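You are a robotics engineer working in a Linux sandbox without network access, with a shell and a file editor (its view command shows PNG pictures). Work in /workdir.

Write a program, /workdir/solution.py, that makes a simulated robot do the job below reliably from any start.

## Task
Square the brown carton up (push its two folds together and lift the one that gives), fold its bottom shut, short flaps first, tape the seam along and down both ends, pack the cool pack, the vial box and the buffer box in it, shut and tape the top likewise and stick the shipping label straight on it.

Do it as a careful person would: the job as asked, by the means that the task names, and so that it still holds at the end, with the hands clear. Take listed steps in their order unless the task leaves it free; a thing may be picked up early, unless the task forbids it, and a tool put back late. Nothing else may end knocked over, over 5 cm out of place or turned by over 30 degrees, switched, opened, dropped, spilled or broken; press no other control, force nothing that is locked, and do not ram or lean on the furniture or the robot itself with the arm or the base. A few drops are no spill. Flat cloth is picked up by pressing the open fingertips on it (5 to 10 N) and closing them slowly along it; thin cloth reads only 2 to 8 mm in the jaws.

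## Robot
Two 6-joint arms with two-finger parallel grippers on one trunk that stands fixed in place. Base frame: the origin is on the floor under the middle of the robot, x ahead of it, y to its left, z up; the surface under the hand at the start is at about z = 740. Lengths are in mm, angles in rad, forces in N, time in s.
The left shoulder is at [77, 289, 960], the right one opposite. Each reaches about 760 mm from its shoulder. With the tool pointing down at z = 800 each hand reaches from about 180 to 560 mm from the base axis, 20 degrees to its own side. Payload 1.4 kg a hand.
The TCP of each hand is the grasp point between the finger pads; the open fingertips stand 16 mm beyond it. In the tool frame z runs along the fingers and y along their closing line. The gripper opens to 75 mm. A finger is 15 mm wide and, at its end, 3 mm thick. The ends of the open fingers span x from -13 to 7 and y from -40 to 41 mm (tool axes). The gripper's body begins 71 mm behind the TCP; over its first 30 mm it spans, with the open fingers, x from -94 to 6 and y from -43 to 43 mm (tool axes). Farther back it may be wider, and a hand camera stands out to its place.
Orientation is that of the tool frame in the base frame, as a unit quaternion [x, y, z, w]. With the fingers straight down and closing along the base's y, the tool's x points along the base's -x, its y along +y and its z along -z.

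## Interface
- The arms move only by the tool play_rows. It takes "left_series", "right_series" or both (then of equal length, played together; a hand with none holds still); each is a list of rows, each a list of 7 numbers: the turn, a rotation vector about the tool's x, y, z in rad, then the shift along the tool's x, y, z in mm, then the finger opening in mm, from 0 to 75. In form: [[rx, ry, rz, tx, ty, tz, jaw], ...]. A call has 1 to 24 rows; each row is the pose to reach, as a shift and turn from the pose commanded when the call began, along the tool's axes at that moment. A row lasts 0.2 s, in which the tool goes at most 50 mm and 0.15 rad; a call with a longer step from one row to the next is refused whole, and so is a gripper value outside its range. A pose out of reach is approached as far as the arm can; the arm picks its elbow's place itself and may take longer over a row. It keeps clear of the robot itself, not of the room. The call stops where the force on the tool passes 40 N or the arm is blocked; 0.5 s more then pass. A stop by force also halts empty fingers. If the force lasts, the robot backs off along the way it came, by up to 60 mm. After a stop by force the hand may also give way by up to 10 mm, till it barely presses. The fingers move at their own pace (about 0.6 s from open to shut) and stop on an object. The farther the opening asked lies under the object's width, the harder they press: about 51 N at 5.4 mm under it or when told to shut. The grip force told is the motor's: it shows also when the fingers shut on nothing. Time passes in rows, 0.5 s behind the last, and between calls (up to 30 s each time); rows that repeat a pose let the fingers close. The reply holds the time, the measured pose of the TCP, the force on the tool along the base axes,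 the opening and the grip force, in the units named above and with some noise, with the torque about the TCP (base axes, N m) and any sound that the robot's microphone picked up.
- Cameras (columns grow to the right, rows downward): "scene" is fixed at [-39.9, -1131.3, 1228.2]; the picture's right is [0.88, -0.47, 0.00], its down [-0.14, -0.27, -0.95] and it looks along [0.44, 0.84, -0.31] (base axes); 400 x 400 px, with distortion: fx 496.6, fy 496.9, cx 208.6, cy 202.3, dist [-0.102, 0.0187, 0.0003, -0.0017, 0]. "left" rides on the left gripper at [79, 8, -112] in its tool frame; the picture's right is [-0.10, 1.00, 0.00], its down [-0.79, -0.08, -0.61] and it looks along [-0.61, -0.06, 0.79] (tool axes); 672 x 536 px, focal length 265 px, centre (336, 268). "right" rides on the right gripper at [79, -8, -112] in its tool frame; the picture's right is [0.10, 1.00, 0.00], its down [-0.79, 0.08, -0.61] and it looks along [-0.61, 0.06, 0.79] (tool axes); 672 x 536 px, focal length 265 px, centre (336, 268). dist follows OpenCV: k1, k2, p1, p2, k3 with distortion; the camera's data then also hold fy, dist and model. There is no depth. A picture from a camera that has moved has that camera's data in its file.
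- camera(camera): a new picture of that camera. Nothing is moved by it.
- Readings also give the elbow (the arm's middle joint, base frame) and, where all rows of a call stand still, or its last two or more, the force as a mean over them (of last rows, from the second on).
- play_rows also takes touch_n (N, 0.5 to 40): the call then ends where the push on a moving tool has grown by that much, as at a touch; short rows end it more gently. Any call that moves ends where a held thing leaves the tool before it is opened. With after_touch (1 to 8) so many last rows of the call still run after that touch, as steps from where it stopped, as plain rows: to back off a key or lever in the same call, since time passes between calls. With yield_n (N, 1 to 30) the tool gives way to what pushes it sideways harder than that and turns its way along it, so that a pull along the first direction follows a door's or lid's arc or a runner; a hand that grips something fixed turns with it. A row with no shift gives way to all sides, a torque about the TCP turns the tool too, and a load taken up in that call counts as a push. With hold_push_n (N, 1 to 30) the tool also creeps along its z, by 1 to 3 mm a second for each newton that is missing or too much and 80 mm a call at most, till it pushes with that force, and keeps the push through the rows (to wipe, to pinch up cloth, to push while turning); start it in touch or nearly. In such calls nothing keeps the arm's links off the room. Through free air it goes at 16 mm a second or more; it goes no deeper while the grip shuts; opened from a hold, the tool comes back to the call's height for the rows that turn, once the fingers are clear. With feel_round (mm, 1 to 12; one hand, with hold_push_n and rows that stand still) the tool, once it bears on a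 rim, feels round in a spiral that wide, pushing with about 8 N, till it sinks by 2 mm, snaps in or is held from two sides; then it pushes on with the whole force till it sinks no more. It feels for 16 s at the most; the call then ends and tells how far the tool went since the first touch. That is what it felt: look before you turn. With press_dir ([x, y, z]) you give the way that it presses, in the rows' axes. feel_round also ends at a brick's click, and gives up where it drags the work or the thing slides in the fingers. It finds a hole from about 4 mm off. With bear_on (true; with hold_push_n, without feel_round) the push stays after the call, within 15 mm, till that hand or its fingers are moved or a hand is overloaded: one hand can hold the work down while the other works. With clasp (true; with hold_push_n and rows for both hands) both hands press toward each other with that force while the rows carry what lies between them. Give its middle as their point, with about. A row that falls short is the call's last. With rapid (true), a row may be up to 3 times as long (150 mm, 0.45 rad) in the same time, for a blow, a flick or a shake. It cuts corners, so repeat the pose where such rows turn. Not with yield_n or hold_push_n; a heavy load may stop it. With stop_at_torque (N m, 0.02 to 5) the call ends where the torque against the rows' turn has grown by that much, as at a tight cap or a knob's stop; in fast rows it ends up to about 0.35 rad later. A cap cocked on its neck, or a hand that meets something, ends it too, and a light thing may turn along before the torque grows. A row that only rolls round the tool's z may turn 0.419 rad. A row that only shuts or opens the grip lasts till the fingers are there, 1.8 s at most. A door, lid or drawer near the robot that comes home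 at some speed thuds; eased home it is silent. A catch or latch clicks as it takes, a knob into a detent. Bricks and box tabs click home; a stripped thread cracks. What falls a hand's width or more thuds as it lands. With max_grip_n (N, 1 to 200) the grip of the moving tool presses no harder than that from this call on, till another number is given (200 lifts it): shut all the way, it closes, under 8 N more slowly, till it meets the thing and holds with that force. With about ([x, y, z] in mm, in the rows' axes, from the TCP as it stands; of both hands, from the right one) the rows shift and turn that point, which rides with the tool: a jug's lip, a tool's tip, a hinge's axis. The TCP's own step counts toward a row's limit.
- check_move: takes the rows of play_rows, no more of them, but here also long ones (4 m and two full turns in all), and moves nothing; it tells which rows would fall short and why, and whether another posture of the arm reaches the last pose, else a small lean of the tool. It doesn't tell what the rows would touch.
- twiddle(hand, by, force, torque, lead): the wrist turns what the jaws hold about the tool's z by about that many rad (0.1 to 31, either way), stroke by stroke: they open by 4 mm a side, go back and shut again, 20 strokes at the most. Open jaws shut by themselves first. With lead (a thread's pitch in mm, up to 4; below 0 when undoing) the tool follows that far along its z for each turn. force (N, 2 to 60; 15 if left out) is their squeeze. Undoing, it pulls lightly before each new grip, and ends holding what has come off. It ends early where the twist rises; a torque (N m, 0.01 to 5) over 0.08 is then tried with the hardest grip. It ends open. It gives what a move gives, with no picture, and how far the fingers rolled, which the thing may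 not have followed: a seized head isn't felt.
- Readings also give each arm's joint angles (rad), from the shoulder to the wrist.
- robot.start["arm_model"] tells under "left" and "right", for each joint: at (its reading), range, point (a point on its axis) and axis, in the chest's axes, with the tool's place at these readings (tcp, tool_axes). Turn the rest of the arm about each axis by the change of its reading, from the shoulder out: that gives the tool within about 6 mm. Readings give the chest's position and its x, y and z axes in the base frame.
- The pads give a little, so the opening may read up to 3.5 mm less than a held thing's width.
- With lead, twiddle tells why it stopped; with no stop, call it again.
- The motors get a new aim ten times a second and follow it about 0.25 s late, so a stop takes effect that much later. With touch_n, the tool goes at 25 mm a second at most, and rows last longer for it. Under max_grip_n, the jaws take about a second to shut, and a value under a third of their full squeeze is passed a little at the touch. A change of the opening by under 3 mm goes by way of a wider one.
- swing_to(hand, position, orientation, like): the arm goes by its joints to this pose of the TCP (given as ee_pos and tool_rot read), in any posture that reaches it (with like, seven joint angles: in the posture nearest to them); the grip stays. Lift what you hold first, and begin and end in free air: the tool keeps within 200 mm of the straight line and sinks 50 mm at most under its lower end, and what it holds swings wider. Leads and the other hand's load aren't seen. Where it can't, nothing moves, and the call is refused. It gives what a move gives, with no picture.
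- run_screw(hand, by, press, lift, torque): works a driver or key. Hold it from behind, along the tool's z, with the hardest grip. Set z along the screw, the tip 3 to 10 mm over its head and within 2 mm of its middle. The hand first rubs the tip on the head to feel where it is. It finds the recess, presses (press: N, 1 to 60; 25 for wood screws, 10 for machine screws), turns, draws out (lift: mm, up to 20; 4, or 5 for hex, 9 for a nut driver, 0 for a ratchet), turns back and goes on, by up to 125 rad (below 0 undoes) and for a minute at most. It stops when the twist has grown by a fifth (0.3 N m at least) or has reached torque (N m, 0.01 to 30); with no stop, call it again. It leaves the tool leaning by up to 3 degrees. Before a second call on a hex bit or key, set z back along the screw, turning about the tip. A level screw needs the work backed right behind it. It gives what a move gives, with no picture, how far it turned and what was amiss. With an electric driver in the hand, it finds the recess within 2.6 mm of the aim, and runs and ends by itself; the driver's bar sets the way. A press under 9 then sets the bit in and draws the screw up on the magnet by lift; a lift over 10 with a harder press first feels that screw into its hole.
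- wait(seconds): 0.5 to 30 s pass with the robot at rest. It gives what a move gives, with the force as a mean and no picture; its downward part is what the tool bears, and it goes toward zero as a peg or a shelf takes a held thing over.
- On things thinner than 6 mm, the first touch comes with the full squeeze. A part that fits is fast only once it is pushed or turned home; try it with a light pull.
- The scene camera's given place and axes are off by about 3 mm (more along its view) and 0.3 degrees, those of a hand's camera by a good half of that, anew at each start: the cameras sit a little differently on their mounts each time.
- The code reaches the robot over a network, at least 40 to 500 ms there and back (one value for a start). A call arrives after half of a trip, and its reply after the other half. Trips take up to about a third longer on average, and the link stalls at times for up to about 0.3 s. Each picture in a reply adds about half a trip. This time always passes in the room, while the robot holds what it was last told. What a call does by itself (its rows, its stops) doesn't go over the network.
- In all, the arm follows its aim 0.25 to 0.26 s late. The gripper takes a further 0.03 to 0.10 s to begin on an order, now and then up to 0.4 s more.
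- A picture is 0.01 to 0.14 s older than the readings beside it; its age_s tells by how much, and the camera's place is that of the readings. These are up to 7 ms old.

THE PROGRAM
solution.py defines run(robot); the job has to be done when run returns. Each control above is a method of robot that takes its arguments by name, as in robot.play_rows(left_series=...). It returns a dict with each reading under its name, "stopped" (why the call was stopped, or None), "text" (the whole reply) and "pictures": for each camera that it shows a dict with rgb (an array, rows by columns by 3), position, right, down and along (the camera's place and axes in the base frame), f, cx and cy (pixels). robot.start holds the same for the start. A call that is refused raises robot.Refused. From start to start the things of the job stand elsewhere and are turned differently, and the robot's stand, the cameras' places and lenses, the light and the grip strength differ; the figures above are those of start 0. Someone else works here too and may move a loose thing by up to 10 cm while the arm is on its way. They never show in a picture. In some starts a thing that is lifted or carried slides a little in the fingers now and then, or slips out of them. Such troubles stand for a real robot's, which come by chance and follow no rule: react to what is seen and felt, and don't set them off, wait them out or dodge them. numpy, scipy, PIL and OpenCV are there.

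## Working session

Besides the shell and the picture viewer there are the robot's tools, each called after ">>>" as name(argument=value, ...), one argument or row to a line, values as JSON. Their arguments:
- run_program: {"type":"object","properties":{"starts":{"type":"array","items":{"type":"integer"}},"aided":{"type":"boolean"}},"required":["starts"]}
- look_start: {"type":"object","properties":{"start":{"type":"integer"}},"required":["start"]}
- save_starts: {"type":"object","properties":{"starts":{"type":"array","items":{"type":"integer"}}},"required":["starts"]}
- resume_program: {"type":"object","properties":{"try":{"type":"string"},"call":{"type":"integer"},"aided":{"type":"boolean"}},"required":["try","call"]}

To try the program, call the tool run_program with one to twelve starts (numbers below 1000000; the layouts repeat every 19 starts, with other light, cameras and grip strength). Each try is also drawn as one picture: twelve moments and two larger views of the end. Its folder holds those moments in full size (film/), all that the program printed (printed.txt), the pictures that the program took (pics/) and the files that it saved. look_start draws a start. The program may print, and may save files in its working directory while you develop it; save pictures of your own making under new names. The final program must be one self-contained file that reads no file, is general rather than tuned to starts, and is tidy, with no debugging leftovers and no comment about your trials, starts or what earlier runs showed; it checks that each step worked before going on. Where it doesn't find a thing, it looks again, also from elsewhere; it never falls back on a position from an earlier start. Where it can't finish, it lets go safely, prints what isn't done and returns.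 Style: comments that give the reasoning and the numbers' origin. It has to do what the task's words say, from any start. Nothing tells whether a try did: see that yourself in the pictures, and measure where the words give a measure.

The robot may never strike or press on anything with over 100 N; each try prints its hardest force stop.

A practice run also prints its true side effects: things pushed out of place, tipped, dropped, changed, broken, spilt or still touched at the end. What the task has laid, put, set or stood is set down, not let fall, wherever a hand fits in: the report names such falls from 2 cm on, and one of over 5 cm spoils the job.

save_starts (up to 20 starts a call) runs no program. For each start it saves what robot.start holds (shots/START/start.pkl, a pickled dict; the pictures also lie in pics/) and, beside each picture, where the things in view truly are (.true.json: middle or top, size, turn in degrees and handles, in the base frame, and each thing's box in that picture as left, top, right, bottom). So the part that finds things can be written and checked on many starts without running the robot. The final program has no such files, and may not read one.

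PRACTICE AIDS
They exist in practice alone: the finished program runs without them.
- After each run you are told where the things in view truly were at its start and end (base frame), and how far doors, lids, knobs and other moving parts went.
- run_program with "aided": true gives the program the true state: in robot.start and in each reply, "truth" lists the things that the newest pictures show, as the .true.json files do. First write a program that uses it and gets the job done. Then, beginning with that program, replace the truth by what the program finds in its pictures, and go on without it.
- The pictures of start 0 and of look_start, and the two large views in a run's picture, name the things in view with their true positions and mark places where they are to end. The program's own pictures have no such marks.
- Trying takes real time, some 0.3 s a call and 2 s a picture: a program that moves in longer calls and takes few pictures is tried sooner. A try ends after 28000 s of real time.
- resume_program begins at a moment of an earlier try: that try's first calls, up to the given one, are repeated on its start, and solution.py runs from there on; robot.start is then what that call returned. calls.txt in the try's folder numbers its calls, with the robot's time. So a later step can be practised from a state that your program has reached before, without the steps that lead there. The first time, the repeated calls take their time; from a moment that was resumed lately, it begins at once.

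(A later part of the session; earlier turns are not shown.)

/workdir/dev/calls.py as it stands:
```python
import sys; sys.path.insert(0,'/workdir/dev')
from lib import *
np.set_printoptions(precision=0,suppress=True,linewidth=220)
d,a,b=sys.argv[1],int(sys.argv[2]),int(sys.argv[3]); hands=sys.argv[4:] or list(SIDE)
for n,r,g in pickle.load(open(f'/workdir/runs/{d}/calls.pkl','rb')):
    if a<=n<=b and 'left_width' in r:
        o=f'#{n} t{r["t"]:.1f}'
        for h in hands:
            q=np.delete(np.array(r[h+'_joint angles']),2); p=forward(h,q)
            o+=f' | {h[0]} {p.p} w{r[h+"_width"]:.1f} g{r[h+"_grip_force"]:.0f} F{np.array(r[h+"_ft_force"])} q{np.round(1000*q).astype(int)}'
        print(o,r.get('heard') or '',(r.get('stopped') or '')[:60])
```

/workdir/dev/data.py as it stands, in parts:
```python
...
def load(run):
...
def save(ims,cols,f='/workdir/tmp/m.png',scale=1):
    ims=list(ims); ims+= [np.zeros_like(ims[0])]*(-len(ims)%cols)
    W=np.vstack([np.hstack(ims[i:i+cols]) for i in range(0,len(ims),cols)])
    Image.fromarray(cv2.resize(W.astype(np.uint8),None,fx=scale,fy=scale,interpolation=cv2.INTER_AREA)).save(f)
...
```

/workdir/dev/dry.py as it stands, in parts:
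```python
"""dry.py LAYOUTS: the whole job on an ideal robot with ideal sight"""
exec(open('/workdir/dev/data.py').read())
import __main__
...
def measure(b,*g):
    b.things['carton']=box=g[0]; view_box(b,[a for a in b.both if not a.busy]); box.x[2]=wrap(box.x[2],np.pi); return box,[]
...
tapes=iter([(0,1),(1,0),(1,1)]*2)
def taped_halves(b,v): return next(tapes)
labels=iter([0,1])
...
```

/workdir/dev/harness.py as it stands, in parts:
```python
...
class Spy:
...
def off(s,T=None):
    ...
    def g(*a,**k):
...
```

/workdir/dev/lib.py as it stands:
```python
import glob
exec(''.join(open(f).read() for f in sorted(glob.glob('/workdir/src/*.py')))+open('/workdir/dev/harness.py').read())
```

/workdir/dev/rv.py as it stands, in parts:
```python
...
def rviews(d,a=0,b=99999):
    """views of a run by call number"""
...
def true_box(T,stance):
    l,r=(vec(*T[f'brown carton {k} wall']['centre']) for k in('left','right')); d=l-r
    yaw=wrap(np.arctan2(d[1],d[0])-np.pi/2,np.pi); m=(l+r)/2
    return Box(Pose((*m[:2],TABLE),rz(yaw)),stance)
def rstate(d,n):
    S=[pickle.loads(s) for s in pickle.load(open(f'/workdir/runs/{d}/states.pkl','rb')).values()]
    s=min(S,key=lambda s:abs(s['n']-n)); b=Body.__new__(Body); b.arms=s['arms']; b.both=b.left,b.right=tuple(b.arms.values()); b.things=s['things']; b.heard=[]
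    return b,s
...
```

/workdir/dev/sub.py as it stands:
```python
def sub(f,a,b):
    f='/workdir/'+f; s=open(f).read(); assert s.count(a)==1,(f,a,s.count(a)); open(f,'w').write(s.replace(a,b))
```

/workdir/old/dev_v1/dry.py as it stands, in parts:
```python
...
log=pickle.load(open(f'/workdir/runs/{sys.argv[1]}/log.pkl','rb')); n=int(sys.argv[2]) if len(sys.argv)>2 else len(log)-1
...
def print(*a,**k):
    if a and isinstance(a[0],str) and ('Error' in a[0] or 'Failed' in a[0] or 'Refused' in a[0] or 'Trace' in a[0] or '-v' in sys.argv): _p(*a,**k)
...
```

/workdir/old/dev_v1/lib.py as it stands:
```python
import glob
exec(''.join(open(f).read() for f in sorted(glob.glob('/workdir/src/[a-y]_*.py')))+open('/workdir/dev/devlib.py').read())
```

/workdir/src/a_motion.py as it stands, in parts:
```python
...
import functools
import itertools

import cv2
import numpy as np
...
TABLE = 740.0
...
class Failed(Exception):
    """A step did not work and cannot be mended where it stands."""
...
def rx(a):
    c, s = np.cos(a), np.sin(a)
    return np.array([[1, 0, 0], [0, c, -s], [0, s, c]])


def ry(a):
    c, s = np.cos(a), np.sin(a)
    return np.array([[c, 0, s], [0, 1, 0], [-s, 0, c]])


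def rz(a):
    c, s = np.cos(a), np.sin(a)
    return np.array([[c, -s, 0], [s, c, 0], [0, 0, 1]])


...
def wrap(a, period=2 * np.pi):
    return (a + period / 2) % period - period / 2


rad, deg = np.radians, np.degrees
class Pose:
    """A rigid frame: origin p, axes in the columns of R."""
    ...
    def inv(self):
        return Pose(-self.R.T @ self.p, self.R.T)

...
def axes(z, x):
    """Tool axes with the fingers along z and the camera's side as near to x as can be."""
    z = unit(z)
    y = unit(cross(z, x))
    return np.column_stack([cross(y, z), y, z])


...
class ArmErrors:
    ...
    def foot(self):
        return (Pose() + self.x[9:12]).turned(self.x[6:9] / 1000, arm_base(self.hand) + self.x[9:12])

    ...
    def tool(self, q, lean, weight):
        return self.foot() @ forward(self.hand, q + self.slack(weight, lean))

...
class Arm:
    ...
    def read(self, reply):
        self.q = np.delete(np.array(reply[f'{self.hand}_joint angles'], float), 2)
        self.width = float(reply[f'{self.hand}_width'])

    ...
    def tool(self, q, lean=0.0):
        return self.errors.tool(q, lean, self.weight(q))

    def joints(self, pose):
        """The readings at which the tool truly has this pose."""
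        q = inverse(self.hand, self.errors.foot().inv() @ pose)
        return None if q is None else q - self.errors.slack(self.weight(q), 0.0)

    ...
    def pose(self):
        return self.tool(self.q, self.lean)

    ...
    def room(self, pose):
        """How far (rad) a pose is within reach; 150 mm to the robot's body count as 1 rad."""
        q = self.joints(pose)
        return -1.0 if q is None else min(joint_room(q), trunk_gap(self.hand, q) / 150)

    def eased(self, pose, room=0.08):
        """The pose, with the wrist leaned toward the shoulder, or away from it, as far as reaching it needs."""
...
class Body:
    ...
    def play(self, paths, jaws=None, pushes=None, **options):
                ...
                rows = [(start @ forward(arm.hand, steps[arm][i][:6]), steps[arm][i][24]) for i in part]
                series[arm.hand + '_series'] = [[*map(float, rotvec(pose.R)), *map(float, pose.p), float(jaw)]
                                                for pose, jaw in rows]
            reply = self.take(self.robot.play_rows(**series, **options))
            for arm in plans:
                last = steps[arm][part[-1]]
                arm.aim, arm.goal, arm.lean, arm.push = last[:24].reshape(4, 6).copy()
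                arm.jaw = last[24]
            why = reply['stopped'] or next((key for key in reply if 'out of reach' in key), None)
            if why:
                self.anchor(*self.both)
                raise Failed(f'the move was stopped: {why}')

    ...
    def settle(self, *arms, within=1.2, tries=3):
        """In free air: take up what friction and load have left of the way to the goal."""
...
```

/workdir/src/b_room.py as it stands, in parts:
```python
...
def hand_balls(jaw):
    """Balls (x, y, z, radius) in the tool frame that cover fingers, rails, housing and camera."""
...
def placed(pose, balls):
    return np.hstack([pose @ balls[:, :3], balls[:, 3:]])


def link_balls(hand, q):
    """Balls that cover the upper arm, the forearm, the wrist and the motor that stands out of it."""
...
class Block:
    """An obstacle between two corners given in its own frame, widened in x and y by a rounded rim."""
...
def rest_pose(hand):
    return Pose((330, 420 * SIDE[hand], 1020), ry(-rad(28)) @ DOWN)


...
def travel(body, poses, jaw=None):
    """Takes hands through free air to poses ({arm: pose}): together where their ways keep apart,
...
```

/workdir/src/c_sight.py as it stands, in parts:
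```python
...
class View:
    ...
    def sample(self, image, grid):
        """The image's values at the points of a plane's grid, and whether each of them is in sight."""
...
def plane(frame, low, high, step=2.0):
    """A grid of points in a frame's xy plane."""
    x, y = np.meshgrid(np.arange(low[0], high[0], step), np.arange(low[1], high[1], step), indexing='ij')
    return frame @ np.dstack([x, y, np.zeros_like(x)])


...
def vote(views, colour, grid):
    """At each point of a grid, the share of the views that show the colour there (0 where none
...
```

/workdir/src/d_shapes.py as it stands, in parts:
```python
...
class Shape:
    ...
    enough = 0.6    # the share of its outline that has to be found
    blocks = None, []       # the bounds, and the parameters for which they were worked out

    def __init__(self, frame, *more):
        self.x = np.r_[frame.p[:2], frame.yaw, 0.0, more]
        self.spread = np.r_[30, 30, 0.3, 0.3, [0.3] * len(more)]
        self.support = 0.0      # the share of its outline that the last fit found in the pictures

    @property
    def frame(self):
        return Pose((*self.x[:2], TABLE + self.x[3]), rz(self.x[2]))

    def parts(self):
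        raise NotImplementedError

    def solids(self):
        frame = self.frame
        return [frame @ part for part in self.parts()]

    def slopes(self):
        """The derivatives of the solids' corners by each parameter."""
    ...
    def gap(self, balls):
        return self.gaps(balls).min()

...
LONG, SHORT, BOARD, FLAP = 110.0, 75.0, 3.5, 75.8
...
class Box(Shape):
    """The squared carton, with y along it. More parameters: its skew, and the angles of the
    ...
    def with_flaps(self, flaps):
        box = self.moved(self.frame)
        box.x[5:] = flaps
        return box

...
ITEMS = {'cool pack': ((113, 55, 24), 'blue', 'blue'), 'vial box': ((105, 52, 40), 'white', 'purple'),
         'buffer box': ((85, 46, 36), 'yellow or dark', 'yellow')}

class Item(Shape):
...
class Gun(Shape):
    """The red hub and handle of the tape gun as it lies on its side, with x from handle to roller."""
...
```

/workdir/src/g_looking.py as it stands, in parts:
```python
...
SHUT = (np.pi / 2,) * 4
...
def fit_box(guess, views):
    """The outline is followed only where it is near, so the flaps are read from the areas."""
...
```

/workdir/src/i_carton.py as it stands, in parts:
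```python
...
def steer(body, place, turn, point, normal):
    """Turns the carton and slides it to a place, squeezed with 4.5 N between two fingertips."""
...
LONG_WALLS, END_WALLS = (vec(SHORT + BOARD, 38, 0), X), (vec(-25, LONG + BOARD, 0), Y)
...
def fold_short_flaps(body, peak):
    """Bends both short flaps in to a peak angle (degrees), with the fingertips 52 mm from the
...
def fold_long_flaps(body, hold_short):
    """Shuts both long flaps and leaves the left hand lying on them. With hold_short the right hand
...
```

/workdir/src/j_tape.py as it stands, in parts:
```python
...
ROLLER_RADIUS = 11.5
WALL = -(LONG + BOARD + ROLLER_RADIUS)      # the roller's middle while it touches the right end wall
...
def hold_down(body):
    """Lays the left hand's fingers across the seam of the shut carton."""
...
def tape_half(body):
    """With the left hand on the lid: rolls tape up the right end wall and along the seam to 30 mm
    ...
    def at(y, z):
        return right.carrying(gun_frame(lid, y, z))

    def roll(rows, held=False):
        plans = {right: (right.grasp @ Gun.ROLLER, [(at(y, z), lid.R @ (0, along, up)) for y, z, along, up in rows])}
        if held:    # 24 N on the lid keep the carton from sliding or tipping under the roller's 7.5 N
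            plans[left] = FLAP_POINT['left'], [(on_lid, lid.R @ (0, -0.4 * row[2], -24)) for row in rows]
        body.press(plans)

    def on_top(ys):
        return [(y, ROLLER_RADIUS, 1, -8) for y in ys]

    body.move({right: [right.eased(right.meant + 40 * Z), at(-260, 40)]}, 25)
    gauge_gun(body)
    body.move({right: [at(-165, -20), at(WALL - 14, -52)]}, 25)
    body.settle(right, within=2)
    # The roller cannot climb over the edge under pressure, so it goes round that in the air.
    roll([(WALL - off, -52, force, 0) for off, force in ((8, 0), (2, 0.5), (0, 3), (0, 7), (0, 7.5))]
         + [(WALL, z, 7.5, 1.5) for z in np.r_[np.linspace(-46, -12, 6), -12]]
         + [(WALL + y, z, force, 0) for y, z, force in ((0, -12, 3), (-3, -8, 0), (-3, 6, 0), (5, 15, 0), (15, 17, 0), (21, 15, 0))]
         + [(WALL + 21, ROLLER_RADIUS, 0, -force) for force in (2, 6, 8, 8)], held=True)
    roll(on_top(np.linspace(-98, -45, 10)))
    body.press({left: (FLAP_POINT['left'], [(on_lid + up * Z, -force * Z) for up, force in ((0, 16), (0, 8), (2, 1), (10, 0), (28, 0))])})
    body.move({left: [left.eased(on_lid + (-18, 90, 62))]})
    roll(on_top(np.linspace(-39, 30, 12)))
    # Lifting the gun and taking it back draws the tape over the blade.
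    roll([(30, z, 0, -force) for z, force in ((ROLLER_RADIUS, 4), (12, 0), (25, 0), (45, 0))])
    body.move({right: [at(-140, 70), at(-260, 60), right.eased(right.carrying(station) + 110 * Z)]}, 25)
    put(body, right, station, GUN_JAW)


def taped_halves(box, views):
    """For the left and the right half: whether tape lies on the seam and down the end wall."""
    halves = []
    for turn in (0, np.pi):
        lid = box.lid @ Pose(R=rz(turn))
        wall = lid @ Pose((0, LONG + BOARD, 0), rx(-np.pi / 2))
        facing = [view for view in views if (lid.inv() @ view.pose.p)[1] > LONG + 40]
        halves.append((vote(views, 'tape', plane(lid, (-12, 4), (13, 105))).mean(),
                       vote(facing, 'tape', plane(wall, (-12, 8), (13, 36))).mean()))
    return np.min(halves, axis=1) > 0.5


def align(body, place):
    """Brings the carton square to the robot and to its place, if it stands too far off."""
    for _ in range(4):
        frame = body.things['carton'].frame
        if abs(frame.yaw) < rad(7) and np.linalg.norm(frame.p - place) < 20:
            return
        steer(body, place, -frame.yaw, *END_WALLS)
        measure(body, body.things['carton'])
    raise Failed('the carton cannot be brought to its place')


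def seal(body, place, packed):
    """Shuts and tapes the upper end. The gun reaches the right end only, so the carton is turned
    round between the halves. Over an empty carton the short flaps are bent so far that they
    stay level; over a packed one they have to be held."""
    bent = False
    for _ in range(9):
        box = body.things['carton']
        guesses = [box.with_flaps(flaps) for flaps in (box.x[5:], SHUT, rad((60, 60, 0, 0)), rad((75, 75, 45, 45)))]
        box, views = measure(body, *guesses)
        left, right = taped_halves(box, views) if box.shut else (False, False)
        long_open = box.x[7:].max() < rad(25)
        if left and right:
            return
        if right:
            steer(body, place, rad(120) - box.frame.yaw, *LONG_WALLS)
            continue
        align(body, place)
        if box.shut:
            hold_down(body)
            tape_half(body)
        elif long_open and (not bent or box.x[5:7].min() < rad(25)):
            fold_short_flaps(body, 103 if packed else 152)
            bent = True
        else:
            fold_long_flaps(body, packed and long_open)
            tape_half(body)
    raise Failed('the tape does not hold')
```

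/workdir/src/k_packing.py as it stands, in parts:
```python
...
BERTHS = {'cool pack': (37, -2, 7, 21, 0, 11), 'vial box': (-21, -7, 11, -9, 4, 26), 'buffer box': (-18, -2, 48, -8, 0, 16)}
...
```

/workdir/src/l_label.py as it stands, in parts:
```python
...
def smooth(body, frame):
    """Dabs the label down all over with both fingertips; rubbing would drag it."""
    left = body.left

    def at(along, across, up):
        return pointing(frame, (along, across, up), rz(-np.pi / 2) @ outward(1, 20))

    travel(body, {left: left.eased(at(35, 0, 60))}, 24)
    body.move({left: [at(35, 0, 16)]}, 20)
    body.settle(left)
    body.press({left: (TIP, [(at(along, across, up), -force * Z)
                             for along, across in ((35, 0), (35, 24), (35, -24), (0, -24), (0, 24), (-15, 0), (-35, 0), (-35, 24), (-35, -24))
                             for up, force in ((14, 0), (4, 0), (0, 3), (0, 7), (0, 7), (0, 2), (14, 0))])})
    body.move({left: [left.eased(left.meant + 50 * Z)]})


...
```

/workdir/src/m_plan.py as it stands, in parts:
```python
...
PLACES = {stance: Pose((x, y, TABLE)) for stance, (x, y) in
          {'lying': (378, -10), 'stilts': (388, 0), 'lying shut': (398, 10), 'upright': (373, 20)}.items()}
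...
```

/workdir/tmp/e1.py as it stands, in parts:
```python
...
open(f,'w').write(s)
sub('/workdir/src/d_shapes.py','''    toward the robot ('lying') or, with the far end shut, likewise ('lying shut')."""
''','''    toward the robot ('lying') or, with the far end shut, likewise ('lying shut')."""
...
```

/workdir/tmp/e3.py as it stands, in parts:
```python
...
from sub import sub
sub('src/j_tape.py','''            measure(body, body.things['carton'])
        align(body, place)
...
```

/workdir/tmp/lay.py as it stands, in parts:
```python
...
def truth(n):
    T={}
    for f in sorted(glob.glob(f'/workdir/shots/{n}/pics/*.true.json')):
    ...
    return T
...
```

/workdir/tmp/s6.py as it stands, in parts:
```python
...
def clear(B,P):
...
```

```bash
cd /workdir; cat > tmp/e2.py <<'EOF'
import sys; sys.path.insert(0,'/workdir/dev')
from sub import sub
f='src/j_tape.py'
sub(f,'''    def on_top(ys):
        return [(y, ROLLER_RADIUS, 1, -8) for y in ys]
''','''    def on_top(ys):
        return [(y, ROLLER_RADIUS, 1, -8) for y in ys]

    def roller():
        return lid.inv() @ right.pose @ right.grasp @ Gun.ROLLER
''')
sub(f,'''    # The roller cannot climb over the edge under pressure, so it goes round that in the air.
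    roll([(WALL - off, -52, force, 0) for off, force in ((8, 0), (2, 0.5), (0, 3), (0, 7), (0, 7.5))]
         + [(WALL, z, 7.5, 1.5) for z in np.r_[np.linspace(-46, -12, 6), -12]]
         + [(WALL + y, z, force, 0) for y, z, force in ((0, -12, 3), (-3, -8, 0), (-3, 6, 0), (5, 15, 0), (15, 17, 0), (21, 15, 0))]
         + [(WALL + 21, ROLLER_RADIUS, 0, -force) for force in (2, 6, 8, 8)], held=True)
    roll(on_top(np.linspace(-98, -45, 10)))
''','''    roll([(WALL - off, -52, force, 0) for off, force in ((8, 0), (2, 0.5), (0, 3), (0, 7), (0, 7.5))]
         + [(WALL, z, 7.5, 1.5) for z in np.r_[np.linspace(-46, -12, 6), -12]], held=True)
    # The roller cannot climb over the edge under pressure, so it goes round that in the air, against
    # the tape's pull of about 1 N. It lands well on the long flaps, which end 6 mm short of the wall.
    wall = np.clip(roller()[1], WALL - 3, WALL + 8)
    body.heard.clear()
    roll([(wall + y, z, along, 1) for y, z, along in ((0, -12, 3), (-3, -9, 0), (-5, 0, 0), (-5, 10, 0), (-4, 19, 0), (-2, 21, 0))], held=True)
    body.settle(right, within=3, tries=2)
    roll([(wall + y, z, 1, 0.5) for y, z in ((5, 21), (13, 21), (21, 20), (26, 18))], held=True)
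    body.settle(right, within=3, tries=1)
    roll([(wall + 26, z, 1, -force) for z, force in ((14, 0), (ROLLER_RADIUS, 1), (ROLLER_RADIUS, 4), (ROLLER_RADIUS, 7))]
         + on_top([wall + 26]), held=True)
    if roller()[2] < -8 or 'snap' in str(body.heard):
        raise Failed('the roller has not come over the edge')
    roll(on_top(np.linspace(wall + 31, -45, 9)))
''')
s=open('/workdir/'+f).read()
s=s[:s.index('def taped_halves')]+'''def taped_halves(box, views):
    """For the left and the right half: whether tape lies on both sides of the seam all along it,
    and down the end wall. The tape is 48 mm wide."""
    halves = []
    for turn in (0, np.pi):
        lid = box.lid @ Pose(R=rz(turn))
        wall = lid @ Pose((0, LONG + BOARD, 0), rx(-np.pi / 2))
        facing = [view for view in views if (lid.inv() @ view.pose.p)[1] > LONG + 40]
        seam = vote(views, 'tape', plane(lid, (-14, 4), (14, 100))).reshape(2, 7, 4, 12).mean(axis=(1, 3))
        halves.append(min(seam.min(), vote(facing, 'tape', plane(wall, (-12, 8), (13, 36))).mean()))
    return np.array(halves) > 0.4


def in_place(box, place):
    return abs(box.frame.yaw) < rad(7) and np.linalg.norm(box.frame.p - place) < 20


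def align(body, place):
    """Brings the carton square to the robot and to its place, if it stands too far off."""
    for _ in range(4):
        box = body.things['carton']
        if in_place(box, place):
            return
        steer(body, place, -box.frame.yaw, *END_WALLS)
        measure(body, body.things['carton'])
    raise Failed('the carton cannot be brought to its place')


def seal(body, place, packed):
    """Shuts and tapes the upper end. The gun reaches the right end only, so the carton is turned
    round between the halves. Over an empty carton the short flaps are bent so far that they
    stay level; over a packed one they have to be held."""
    bent = False
    for _ in range(12):
        box, views = measure(body, body.things['carton'])
        left, right = taped_halves(box, views)
        if left or right:
            box.x[5:] = SHUT
        long_open = box.x[7:].max() < rad(25)
        if left and right:
            return
        if right and abs(box.frame.yaw) < rad(15) and np.linalg.norm(box.frame.p - place) < 35:
            steer(body, place, rad(120) - box.frame.yaw, *LONG_WALLS)
        elif not in_place(box, place):
            steer(body, place, -box.frame.yaw, *END_WALLS)
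        elif left:
            hold_down(body)
            tape_half(body)
        elif long_open and (not bent or box.x[5:7].min() < rad(25)):
            fold_short_flaps(body, 103 if packed else 152)
            bent = True
        else:
            fold_long_flaps(body, packed and long_open)
            tape_half(body)
    raise Failed('the tape does not hold')
'''
open('/workdir/'+f,'w').write(s)
sub('src/i_carton.py','''    box = body.things['carton']
    box, _ = measure(body, box, *[box.with_flaps(rad(flaps)) for flaps in ((85, 85, 85, 25), (85, 85, 25, 85))])
    if not box.shut:
        raise Failed('a long flap has slipped from under the hand')
''','''    box, _ = measure(body, body.things['carton'])
    if box.x[7:].min() < rad(55):
        raise Failed('a long flap has slipped from under the hand')
''')
sub('src/d_shapes.py','''    @property
    def shut(self):
        return self.x[7:].min() > rad(72)

''','')
sub('src/a_motion.py','''            why = reply['stopped'] or next((key for key in reply if 'out of reach' in key), None)
''','''            # A row that falls short by a hair or by a slight turn alone does no harm.
            why = reply['stopped'] or any(float(mm) > 2 or float(turn) > 0.1 for mm, turn in re.findall(
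                r'short by ([\\d.]+) mm and ([\\d.]+) rad', reply['text'])) and 'out of reach'
''')
sub('src/a_motion.py','import itertools\n','import itertools\nimport re\n')
sub('src/l_label.py','''    travel(body, {left: left.eased(at(35, 0, 60))}, 24)
''','''    travel(body, {left: left.eased(at(35, 0, 60)), body.right: rest_pose('right')}, 24)
''')
EOF
python3 tmp/e2.py; grep -n "def \|reply\|text" dev/dry.py | head -30; cat > tmp/t11.py <<'EOF'
exec(open('/workdir/dev/rv.py').read())
import re
np.set_printoptions(precision=2,suppress=True,linewidth=220)
def vals(box,views):
    o=[]
    for turn in (0,np.pi):
        lid = box.lid @ Pose(R=rz(turn))
        wall = lid @ Pose((0, LONG + BOARD, 0), rx(-np.pi / 2))
        facing = [view for view in views if (lid.inv() @ view.pose.p)[1] > LONG + 40]
        seam = vote(views, 'tape', plane(lid, (-14, 4), (14, 100))).reshape(2, 7, 4, 12).mean(axis=(1, 3))
        o+=[seam.min(), vote(facing, 'tape', plane(wall, (-12, 8), (13, 36))).mean()]
    return np.array(o)
for st in sys.argv[1:]:
    d=f'075_start{st}'; o=[]
    for l in open(f'/workdir/runs/{d}/log.txt'):
        m=re.match(r'#(\d+) t\d+ +\= measure \(from (\d+)\) (stilts|upright) (\[.*?\]) (\S+)° s(\S+) .* fl (\[.*?\]) .* b (\S+) t (\S+)',l)
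        if not m: continue
        n,a=int(m[1]),int(m[2])
        if n>900 or float(m[6])<0.7 or abs(float(m[5]))>15: continue
        V=list(rviews(d,a+1,n).values())
        if len({v.arm.hand for v in V})<2: continue
        tr=np.array((m[8] if m[3]=='stilts' else m[9]).split(','),float)
        if tr[2]<30: continue
        b=fit_box(Box(Pose((*map(float,m[4][1:-1].split()),TABLE),rz(rad(float(m[5])))),m[3],SHUT),V)
        o.append('%d:%s'%(n,(vals(b,V)*9.99).astype(int)))
    print(st,' '.join(o))
EOF
(python3 tmp/t11.py 10 3 7 9 > tmp/o1.txt 2>&1 &  python3 tmp/t11.py 12 13 16 > tmp/o2.txt 2>&1; wait); cat tmp/o1.txt tmp/o2.txt
```

```text
6:    def __init__(s,start):
9:    def put(s,h,P):
12:    def play_rows(s,**k):
27:    def wait(s,seconds): s.d['t']+=seconds; return dict(s.d)
28:    def swing_to(s,hand,position,orientation,like=None): s.put(hand,Pose(position,Rotation.from_quat(orientation).as_matrix())); return dict(s.d)
29:def snap_view(b,a): return None
30:def nearest(*a): return []
31:def refind(b,name,*a): return b.things[name]
32:def measure(b,*g):
34:def gauge_gun(b): pass
35:def confirm(*a): pass
36:def seen_inside(b,name,arm):
39:def taped_halves(b,v): return next(tapes)
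41:def stuck_label(b): box=measure(b,b.things['carton'])[0]; return box.lid@Pose((LABEL_X,0,0),rz(np.pi/2)) if next(labels) else None
43:def push_folds_together(b,F):
48:def dump(): pass
49:def keep(): pass
56:    def survey(b,*a):
62:    def make_room(b,p):
10 259:[0 2 9 9] 317:[0 3 9 9] 340:[9 9 0 4] 380:[9 9 9 9] 383:[9 9 9 9] 574:[0 2 0 4] 634:[0 2 8 8] 657:[9 9 0 4] 703:[8 9 8 9] 706:[8 9 9 9] 741:[0 9 0 9]
3 227:[0 2 0 5] 230:[0 1 0 5] 290:[0 2 9 9] 314:[9 9 0 5] 359:[9 9 9 9] 415:[9 9 9 9] 474:[9 9 9 9] 486:[9 9 9 9] 568:[9 6 3 9] 590:[9 9 0 9] 593:[9 9 0 9] 792:[0 2 0 6] 821:[0 2 0 6] 881:[0 0 0 9] 894:[0 2 0 9]
7 248:[0 0 0 2] 277:[0 0 0 2] 351:[0 0 0 9] 409:[0 0 0 0] 422:[0 0 0 9]
9 283:[0 0 0 4] 286:[0 0 0 4] 345:[0 0 9 9] 406:[0 0 9 9] 417:[0 0 9 9] 478:[0 0 9 9] 540:[0 1 9 9] 552:[0 0 9 9] 611:[0 0 9 9] 671:[0 0 9 9] 681:[0 0 9 9] 740:[0 0 9 9] 799:[0 0 9 9] 809:[0 0 9 9] 867:[0 0 9 9] 870:[0 1 9 9]
12 328:[0 0 0 9] 341:[0 1 0 9] 384:[0 1 9 9] 410:[9 9 0 6] 456:[4 0 0 9] 469:[9 9 0 9] 514:[9 9 9 9] 517:[9 9 9 9] 704:[0 0 0 7] 763:[0 0 8 9] 786:[9 9 0 6] 834:[4 0 0 9]
13 328:[0 1 9 9] 357:[0 1 9 9] 360:[0 1 9 9]
16 267:[0 0 9 9] 291:[9 9 0 6] 335:[9 9 9 9] 338:[9 9 9 9] 560:[0 1 9 9] 584:[9 9 0 6] 631:[4 0 0 9]
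```

```bash
cd /workdir; cat > tmp/e3.py <<'EOF'
import sys; sys.path.insert(0,'/workdir/dev')
from sub import sub
f='src/j_tape.py'
s=open('/workdir/'+f).read()
a,b=s.index('def taped_halves'),s.index('def in_place')
s=s[:a]+'''def tail_shows(wall, views):
    """How much redder the middle of an end wall is than its sides: bare card in the shade
    comes too near to the tape's own colour."""
    grid, contrasts = plane(wall, (-56, 8), (57, 36)), [0]
    for view in views:
        colours, seen = view.sample(view.rgb, grid)
        if seen.mean() > 0.9 and (wall.inv() @ view.pose.p)[2] > 40:
            redness = np.median(np.log((colours[..., 0] + 4.0) / (colours[..., 2] + 4.0)), axis=1)
            contrasts.append(np.median(redness[21:36]) - np.median(np.r_[redness[:10], redness[-10:]]))
    return max(contrasts)


def taped_halves(box, views):
    """For the left and the right half: whether tape lies on both sides of the seam all along it,
    and down the end wall. The tape is 48 mm wide."""
    halves = []
    for turn in (0, np.pi):
        lid = box.lid @ Pose(R=rz(turn))
        seam = vote(views, 'tape', plane(lid, (-14, 4), (14, 100))).reshape(2, 7, 4, 12).mean(axis=(1, 3))
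        halves.append(seam.min() > 0.5 and tail_shows(lid @ Pose((0, LONG + BOARD, 0), rx(-np.pi / 2)), views) > 0.1)
    return halves


'''+s[b:]
open('/workdir/'+f,'w').write(s)
sub('tmp/t11.py',"vote(facing, 'tape', plane(wall, (-12, 8), (13, 36))).mean()","tail_shows(wall,views)")
sub('tmp/t11.py',"*9.99","*99.9")
EOF
python3 tmp/e3.py; (python3 tmp/t11.py 10 3 7 > tmp/o1.txt 2>&1 &  python3 tmp/t11.py 12 13 16 9 > tmp/o2.txt 2>&1; wait); cat tmp/o1.txt tmp/o2.txt | sed 's/  */ /g; s/\[ /[/g'
```

```text
10 259:[0 0 99 27] 317:[0 0 99 26] 340:[99 20 0 0] 380:[99 21 99 30] 383:[99 21 99 27] 574:[0 0 0 2] 634:[0 0 89 13] 657:[90 20 0 0] 703:[81 19 89 31] 706:[80 20 92 33] 741:[0 20 0 37]
3 227:[0 0 0 1] 230:[0 0 0 1] 290:[0 0 99 40] 314:[99 24 0 0] 359:[99 24 99 46] 415:[99 25 99 47] 474:[99 24 99 49] 486:[99 25 98 45] 568:[98 12 36 62] 590:[96 36 7 20] 593:[95 36 7 20] 792:[0 0 0 1] 821:[0 0 0 2] 881:[0 0 0 58] 894:[0 0 0 56]
7 248:[0 0 0 1] 277:[0 0 0 0] 351:[0 0 0 24] 409:[0 0 0 0] 422:[0 0 0 24]
12 328:[0 0 0 61] 341:[0 0 0 64] 384:[0 0 99 65] 410:[96 33 0 1] 456:[46 0 0 58] 469:[98 35 0 63] 514:[99 33 99 64] 517:[99 32 99 66] 704:[0 0 0 4] 763:[0 0 88 45] 786:[92 27 0 0] 834:[49 0 7 64]
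13 328:[0 0 99 36] 357:[0 0 99 25] 360:[0 0 99 26]
16 267:[0 0 99 45] 291:[99 26 0 0] 335:[99 27 99 47] 338:[99 28 99 45] 560:[0 0 98 54] 584:[96 22 0 0] 631:[49 0 0 62]
9 283:[0 0 0 1] 286:[0 0 0 1] 345:[0 0 99 50] 406:[0 0 99 51] 417:[0 0 97 44] 478:[0 0 99 46] 540:[0 0 99 49] 552:[0 0 97 48] 611:[0 0 99 48] 671:[0 0 99 47] 681:[0 0 97 48] 740:[0 0 99 48] 799:[0 0 99 47] 809:[0 0 98 47] 867:[0 0 99 48] 870:[0 0 99 47]
```

```bash
cd /workdir; sed -i 's/seam.min() > 0.5 and tail_shows(lid @ Pose((0, LONG + BOARD, 0), rx(-np.pi \/ 2)), views) > 0.1)/seam.min() > 0.6 and tail_shows(lid @ Pose((0, LONG + BOARD, 0), rx(-np.pi \/ 2)), views) > 0.08)/' src/j_tape.py; python3 dev/calls.py 075_start10 488 508 left | cut -c1-100; for s in 3 12 16 9; do grep "lay_in" runs/075_start$s/log.txt | head -3; done; cat runs/075_start10/printed.txt | tail -5; ls runs/075_start10 runs/075_start10/film
```

```text
#488 t1116.3 | l [528. 305. 817.] w65.8 g0 F[-9. -1.  1.] q[ -52 1206  599 1391 1587  515]  
#489 t1117.6 | l [528. 305. 818.] w65.8 g0 F[ 7.  1. -0.] q[ -52 1197  613 1384 1588  515]  
#490 t1119.0 | l [529. 306. 823.] w65.8 g0 F[ 6.  1. -1.] q[ -54 1178  630 1374 1583  515]  
#491 t1120.9 | l [528. 305. 771.] w65.8 g0 F[ 0. -0.  2.] q[ -52 1215  763 1208 1585  518]  
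#492 t1122.2 | l [528. 306. 771.] w65.8 g0 F[-5. -0.  0.] q[ -54 1222  752 1216 1585  520]  
#493 t1123.5 | l [529. 306. 771.] w65.8 g0 F[-6. -0.  1.] q[ -54 1229  735 1225 1587  520]  
#494 t1126.6 | l [528. 307. 771.] w45.5 g22 F[-7. -0.  0.] q[ -54 1237  723 1234 1590  515]  
#495 t1128.3 | l [530. 308. 798.] w45.5 g21 F[ 6. -1. -3.] q[ -56 1196  693 1292 1590  515]  
#496 t1129.8 | l [531. 308. 840.] w45.5 g22 F[ 4. -0. -2.] q[ -56 1049  801 1260 1588  515]  
#497 t1135.1 | l [ 474.  148. 1016.] w45.5 g22 F[ 5. -2.  2.] q[ 375  665  778 1426 1597 -129]  
#498 t1139.7 | l [376.  23. 971.] w45.5 g22 F[ 0. -0.  1.] q[ 805  557 1141 1278 1599 -791]  
#500 t1142.4 | l [371.  22. 887.] w45.5 g22 F[-1. -0.  0.] q[ 801  812 1065 1333 1562 -794]  
#501 t1143.6 | l [374.  21. 893.] w45.5 g22 F[-1.  0. -3.] q[ 799  812 1042 1344 1567 -791]  
#502 t1145.1 | l [373.  20. 893.] w45.5 g22 F[ 8. -9. -0.] q[ 801  801 1056 1332 1564 -789]  
#503 t1146.5 | l [371.  23. 884.] w45.5 g22 F[-4.  4. -3.] q[ 799  822 1061 1337 1564 -796]  
#504 t1149.3 | l [362.  21. 841.] w45.5 g22 F[ 2. -2.  8.] q[ 792  895 1108 1272 1496 -801]  
#505 t1151.0 | l [355.  26. 818.] w56.7 g55 F[-3.  3.  1.] q[ 792  937 1136 1253 1485 -806]  
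#506 t1153.3 | l [372.  22. 879.] w56.7 g55 F[-3.  3. -3.] q[ 799  829 1068 1325 1559 -803]  
#507 t1155.1 | l [376.  22. 961.] w56.7 g54 F[-2.  2. -4.] q[ 805  654 1028 1379 1592 -791]  
#508 t1158.9 | l [347.  63. 971.] w75.0 g0 F[ 4. -3.  2.] q[ 571  452 1311 1293 1442  557] thud 
#641 t1275  > lay_in  left
#675 t1344  > lay_in  left
#716 t1425  > lay_in  left
#563 t1248  > lay_in  left
#592 t1315  > lay_in  left
#629 t1396  > lay_in  left
#386 t786  > lay_in  left
#415 t846  > lay_in  left
#456 t931  > lay_in  left
#1141 t2304  > lay_in  left
#1171 t2365  > lay_in  left
#1201 t2431  > lay_in  left
Trouble: a long flap has slipped from under the hand
The carton is packed, taped and labelled.
runs/075_start10:
calls.pkl
calls.txt
film
film.png
log.txt
pics
plan.pkl
printed.txt
solution.py
states.pkl
views.pkl

runs/075_start10/film:
00_0s.png
01_60s.png
02_99s.png
03_189s.png
04_268s.png
05_420s.png
06_587s.png
07_865s.png
08_1012s.png
09_1253s.png
10_1468s.png
11_1774s.png
```

```bash
cd /workdir; for x in "3 716" "12 629" "16 456" "9 1201" "3 675" "3 641"; do set -- $x; echo == $x; python3 dev/calls.py 075_start$1 $(($2+4)) $(($2+11)) left | cut -c1-62 | tail -6; done; python3 - <<'EOF'
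exec(open('/workdir/dev/rv.py').read())
ims=[]
for d,ns in (('075_start10',(499,510)),('075_start3',(719,729)),('075_start16',(459,470))):
    V=rviews(d,ns[0]-1,ns[1]+1)
    for v in V.values():
        ims.append(np.clip(v.rgb[::-1,::-1][100:,110:560]*1.4,0,255).astype(np.uint8).copy()); cv2.putText(ims[-1],f'{d} {v.n}',(3,14),0,.5,(255,255,0),1)
        t=v.truth.get('buffer box'); print(d,v.n,t and (t['centre'],t.get('yaw'),t.get('tilt')))
save(ims[:6],3)
EOF
```

```text
== 3 716
#722 t1438.8 | l [369.  12. 891.] w45.5 g22 F[ 5. -4. -1.] q[ 
#723 t1439.9 | l [368.  12. 889.] w45.5 g23 F[-2.  2. -0.] q[ 
#724 t1442.6 | l [357.  11. 833.] w45.5 g23 F[ 3. -3.  2.] q[ 
#725 t1444.1 | l [353.  14. 820.] w51.6 g0 F[-3.  2.  0.] q[ 8
#726 t1446.2 | l [369.  13. 888.] w51.6 g0 F[-1.  1. -2.] q[ 8
#727 t1447.7 | l [374.  13. 974.] w51.6 g0 F[ 7. -7.  2.] q[ 8
== 12 629
#635 t1407.1 | l [368.  23. 889.] w45.8 g22 F[-1. -0. -2.] q[ 
#636 t1410.0 | l [356.  21. 826.] w45.8 g22 F[ 1. -1.  1.] q[ 
#637 t1411.6 | l [356.  22. 825.] w51.6 g0 F[-2.  1.  1.] q[ 7
#638 t1413.9 | l [365.  23. 885.] w51.6 g0 F[-4.  5. -3.] q[ 8
#639 t1415.5 | l [372.  21. 970.] w51.6 g0 F[ 1. -2.  0.] q[ 8
#640 t1421.6 | l [387.  89. 976.] w74.6 g0 F[ 9. -2.  3.] q[ 3
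== 16 456
#462 t941.3 | l [378.  13. 893.] w45.7 g22 F[ 1. -0. -2.] q[ 8
#463 t944.0 | l [367.  11. 844.] w45.7 g22 F[-2.  2.  6.] q[ 8
#464 t945.4 | l [366.  12. 829.] w51.7 g0 F[-1. -2.  2.] q[ 80
#465 t947.5 | l [379.  16. 890.] w51.6 g0 F[-1.  1. -2.] q[ 80
#466 t948.9 | l [382.  16. 973.] w51.6 g0 F[-3.  4. -4.] q[ 81
#467 t952.6 | l [347.  57. 973.] w74.8 g0 F[ 3. -2. -0.] q[ 59
== 9 1201
#1207 t2447.8 | l [353.  13. 889.] w45.7 g21 F[-0. -0. -1.] q[
#1208 t2448.9 | l [353.  13. 888.] w45.7 g23 F[ 3. -4. -1.] q[
#1209 t2450.0 | l [353.  14. 890.] w45.7 g22 F[ 2. -3. -1.] q[
#1210 t2452.7 | l [345.  12. 840.] w45.7 g22 F[ 3. -3.  6.] q[
#1211 t2454.2 | l [342.  13. 827.] w51.7 g0 F[-1.  0.  2.] q[ 
#1212 t2456.3 | l [353.  15. 887.] w51.7 g0 F[-0.  1. -3.] q[ 
== 3 675
#681 t1354.3 | l [367.  10. 899.] w50.6 g22 F[-0.  1. -2.] q[ 
#682 t1358.1 | l [356.  11. 816.] w50.6 g21 F[ 0. -1.  8.] q[ 
#683 t1360.1 | l [351.  14. 799.] w56.4 g0 F[ 1. -1.  2.] q[ 7
#684 t1362.8 | l [366.  13. 894.] w56.8 g0 F[-3.  5. -3.] q[ 8
#685 t1364.2 | l [373.  11. 984.] w56.8 g0 F[ 6. -6.  4.] q[ 8
#686 t1370.1 | l [387.  86. 984.] w75.0 g0 F[ 6. -3.  1.] q[ 3
== 3 641
#646 t1287.7 | l [392.   8. 795.] w54.5 g22 F[-0. -1.  2.] q[ 
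#647 t1289.2 | l [392.  10. 791.] w60.8 g0 F[-1.  1.  1.] q[ 8
#648 t1292.1 | l [371.  11. 887.] w60.8 g0 F[-7.  8. -2.] q[ 8
#649 t1293.5 | l [369.  11. 972.] w60.8 g0 F[-1.  2. -2.] q[ 8
#650 t1299.4 | l [384.  88. 985.] w74.4 g0 F[ 7. -3.  2.] q[ 3
#652 t1304.6 | l [ 322.  149. 1010.] w74.4 g0 F[ 4. -2.  1.] q
075_start10 499 ([374.0, 16.0, 958.0], -92.0, 11)
075_start10 510 ([426.0, 14.0, 789.0], -91.0, 0)
075_start3 719 ([369.0, 25.0, 961.0], 88.0, 3)
075_start3 729 ([352.0, 25.0, 806.0], 88.0, 1)
075_start16 458 ([374.0, 11.0, 963.0], -90.0, 12)
075_start16 469 ([327.0, 12.0, 808.0], -90.0, 31)
```

View /workdir/tmp/m.png

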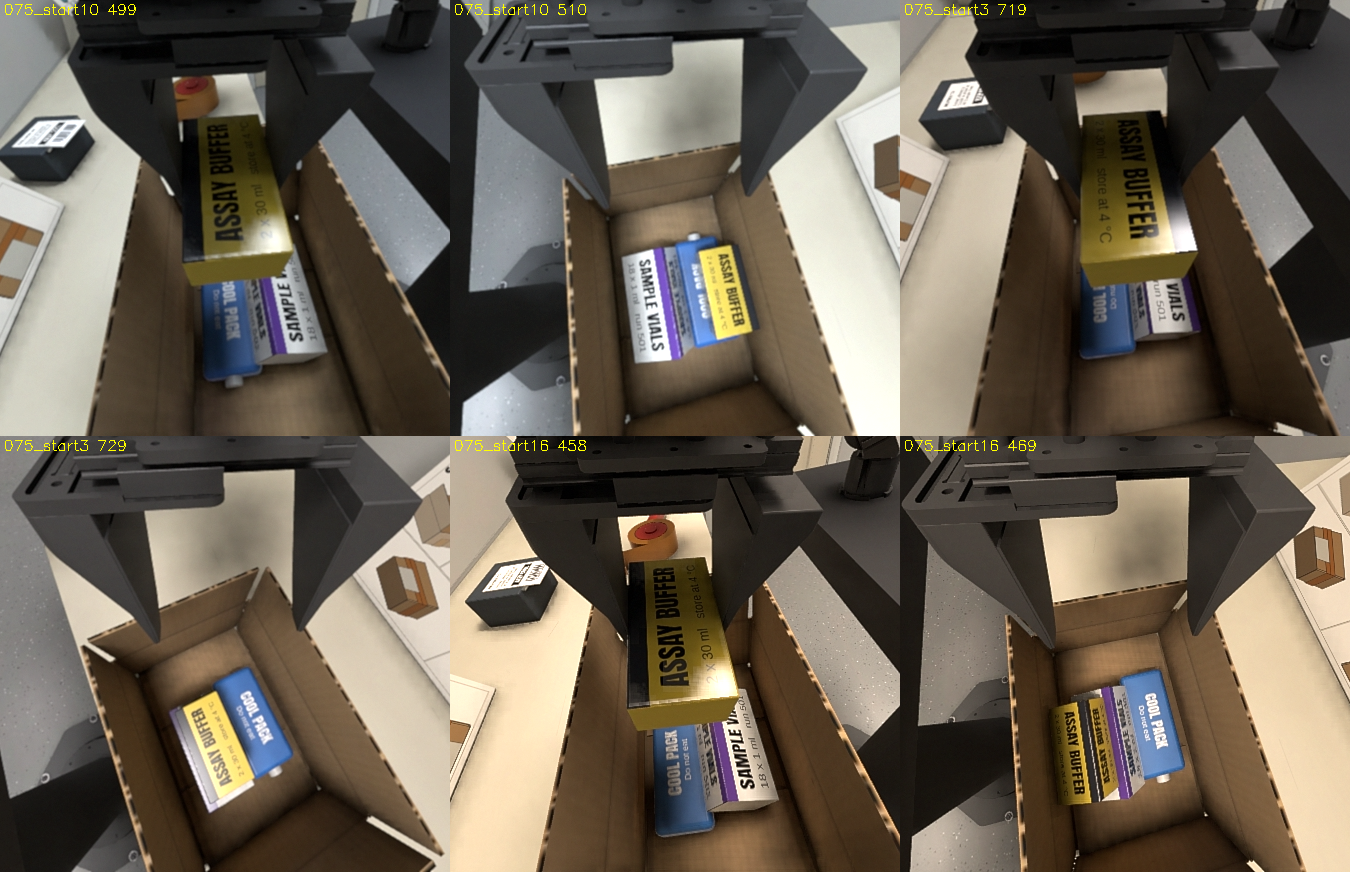

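```bash
cd /workdir; cat > tmp/t12.py <<'EOF'
exec(open('/workdir/dev/rv.py').read())
import re
np.set_printoptions(precision=0,suppress=True,linewidth=220)
for d in sys.argv[1:]:
    S={s['n']:s for s in pickle.load(open(f'/workdir/runs/{d}/views.pkl','rb'))}
    C={k:(x,g) for k,x,g in pickle.load(open(f'/workdir/runs/{d}/calls.pkl','rb'))}
    L=open(f'/workdir/runs/{d}/log.txt').read()
    for (a,hand),(n,name) in zip(re.findall(r'#(\d+) t\d+ +> lay_in +(\w+)',L),re.findall(r'#(\d+) t\d+ += seen_inside (\w+ \w+)',L)):
        a,n=int(a),int(n); T=S[max(k for k in S if k<=n)]['truth']; B=true_box(T,'upright').frame
        o=[f'{k[:4]} {B.inv()@T[k]["centre"]} y{deg(wrap(rad(T[k]["yaw"]-90)-B.yaw,np.pi)):.0f} t{T[k].get("tilt")}' for k in BERTHS if k in T and np.abs((B.inv()@T[k]["centre"])[:2]).max()<90]
        b,s=rstate(d,a); arm=b.arms[hand]; box=b.things['carton'].frame; w0=C[a][0][hand+'_width']
        rel=next(k for k in range(a+1,n) if k in C and C[k][0][hand+'_width']>w0+2); pre=max(k for k in C if k<rel)
        f=lambda k,q=None: box.inv()@arm.tool(np.delete(np.array(C[k][0][hand+'_joint angles']),2) if q is None else q)@arm.grasp.p
        print(d[4:],hand[0],name[:4],'goal',f(0,C[rel][1][hand][0]),'at',f(pre),'F',np.array(C[pre][0][hand+'_ft_force']),'after',f(rel),'|',*o)
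EOF
python3 tmp/t12.py 075_start{3,9,10,12,16}
```

```text
start3 l cool goal [37. -2. 17.] at [35. -3. 22.] F [-0. -1.  2.] after [35. -1. 18.] | cool [32. -6. 20.] y0 t1
start3 l vial goal [-21.  -7.  15.] at [-21.  -8.  33.] F [ 0. -1.  8.] after [-26.  -4.  16.] | cool [33. -6. 20.] y0 t1 vial [-26.  -5.  38.] y0 t27
start3 l buff goal [-18.  -2.  51.] at [-17.  -4.  63.] F [ 3. -3.  2.] after [-22.  -0.  50.] | cool [33. -6. 20.] y0 t1 vial [-23.  -6.  28.] y0 t1 buff [-19.  -0.  66.] y-1 t1
start9 l cool goal [37. -2. 17.] at [35. -1. 20.] F [ 1. -0.  0.] after [36.  0. 19.] | cool [34. -3. 19.] y0 t0
start9 l vial goal [-21.  -7.  15.] at [-18. -11.  33.] F [ 2. -3.  9.] after [-23.  -6.  15.] | cool [35. -2. 19.] y1 t0 vial [-24.  -3.  37.] y1 t28
start9 l buff goal [-18.  -2.  51.] at [-14.  -3.  67.] F [ 3. -3.  6.] after [-18.  -1.  54.] | cool [35. -2. 19.] y1 t0 vial [-21.  -3.  27.] y1 t0 buff [-17.  -0.  65.] y0 t0
start10 l cool goal [37. -2. 17.] at [37. -3. 20.] F [-0. -1.  0.] after [37. -5. 21.] | cool [33.  2. 19.] y0 t0
start10 l vial goal [-21.  -7.  15.] at [-17.  -9.  33.] F [-0. -1.  8.] after [-21.  -6.  16.] | cool [34.  2. 19.] y0 t0 vial [-22.  -2.  38.] y0 t31
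start10 l buff goal [-18.  -2.  51.] at [-16.  -2.  66.] F [ 2. -2.  8.] after [-25.   4.  43.] | cool [34.  2. 19.] y1 t0 vial [-23.  -1.  37.] y1 t28 buff [52. -2. 49.] y0 t0
start12 l cool goal [37. -2. 17.] at [38. -4. 21.] F [-1.  1.  0.] after [38. -3. 20.] | cool [35.  1. 20.] y-0 t0
start12 l vial goal [-21.  -7.  15.] at [-21.  -8.  14.] F [-1. -1.  1.] after [-21.  -6.  13.] | cool [35.  1. 20.] y-0 t0 vial [-20.  -4.  28.] y-1 t0
start12 l buff goal [-18.  -2.  51.] at [-19.  -4.  52.] F [ 1. -1.  1.] after [-19.  -3.  51.] | cool [35.  1. 20.] y-0 t0 vial [-20.  -4.  28.] y-1 t0 buff [-18.  -4.  66.] y-0 t0
start16 l cool goal [37. -2. 17.] at [36. -1. 18.] F [-0.  1.  1.] after [36. -0. 18.] | cool [32. -1. 20.] y-0 t0
start16 l vial goal [-21.  -7.  15.] at [-18. -10.  32.] F [ 3. -4.  8.] after [-22.  -6.  16.] | cool [32. -1. 19.] y-0 t0 vial [-23.  -4.  38.] y-0 t31
start16 l buff goal [-18.  -2.  51.] at [-16.  -5.  67.] F [-2.  2.  6.] after [-18.  -4.  52.] | cool [33. -1. 19.] y-0 t0 vial [-22.  -4.  38.] y-0 t31 buff [-46.  -3.  68.] y-0 t31
```

```bash
cd /workdir; cat > tmp/t13.py <<'EOF'
exec(open('/workdir/dev/rv.py').read())
np.set_printoptions(precision=0,suppress=True,linewidth=220)
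b,s=rstate('075_start12',563); arm=b.left; box=Box(PLACES['upright'],'upright'); F=box.frame
walls=[Block(F,(75,-113,0),(79,113,178)),Block(F,(-79,-113,0),(-75,113,178)),Block(F,(-75,110,0),(75,114,175)),Block(F,(-75,-114,0),(75,-110,175))]
for name,xs,ts in (('cool pack',(37,41,44),(19,21,24)),('vial box',(-21,-27,-31,-34),(-9,-12,-15)),('buffer box',(-18,-26,-30),(-6,-9,-12))):
    _,y,floor,_,lean,tip=BERTHS[name]; it=Item(Pose(),name); grasp=Pose((0,0,tip+16),axes(-Z,X)).inv()
    for x in xs:
        o=[]
        for t in ts:
            turn=ry(-rad(t))@rx(-rad(lean)); g=[];rm=[]
            for h in (floor,floor+40):
                P=F@Pose((x,y,h+it.width/2*abs(turn[2,0])),turn@rz(np.pi/2))@grasp.inv(); q=arm.joints(P)
                balls=np.vstack([placed(P,hand_balls(float(it.width+7))),placed(arm.errors.foot(),link_balls('left',q))])
                g.append([w.gap(balls) for w in walls]); rm.append(arm.room(P))
            o.append('%d: %s r%.2f'%(t,np.min(g,axis=0),min(rm)))
        print(name,x,' | '.join(o))
EOF
python3 tmp/t13.py
```

```text
cool pack 37 19: [ 7. 13. -3.  9.] r0.65 | 21: [ 9.  7. -3.  9.] r0.67 | 24: [10. -2. -3.  8.] r0.69
cool pack 41 19: [ 3. 17. -3.  9.] r0.64 | 21: [ 5. 11. -3.  9.] r0.66 | 24: [ 6.  1. -3.  8.] r0.69
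cool pack 44 19: [-0. 20. -3.  9.] r0.63 | 21: [ 2. 13. -3.  9.] r0.65 | 24: [ 3.  4. -3.  8.] r0.68
vial box -21 -9: [14.  8. -9. 20.] r0.35 | -12: [ 7. 14. -9. 20.] r0.27 | -15: [ 2. 20. -9. 18.] r0.18
vial box -27 -9: [17.  2. -9. 20.] r0.37 | -12: [ 9.  8. -9. 20.] r0.29 | -15: [ 3. 14. -9. 18.] r0.21
vial box -31 -9: [20. -2. -9. 20.] r0.38 | -12: [11.  4. -9. 20.] r0.30 | -15: [ 4. 10. -9. 17.] r0.22
vial box -34 -9: [22. -2. -9. 20.] r0.39 | -12: [13.  1. -9. 20.] r0.31 | -15: [ 5.  7. -9. 17.] r0.23
buffer box -18 -6: [23.  7.  9. 16.] r0.26 | -9: [18. 13.  9. 16.] r0.18 | -12: [13. 18.  9. 16.] r0.10
buffer box -26 -6: [31. -1.  9. 16.] r0.28 | -9: [26.  5.  9. 16.] r0.20 | -12: [21. 10.  9. 16.] r0.13
buffer box -30 -6: [35. -1.  9. 16.] r0.29 | -9: [30.  1.  9. 16.] r0.22 | -12: [25.  6.  9. 16.] r0.14
```

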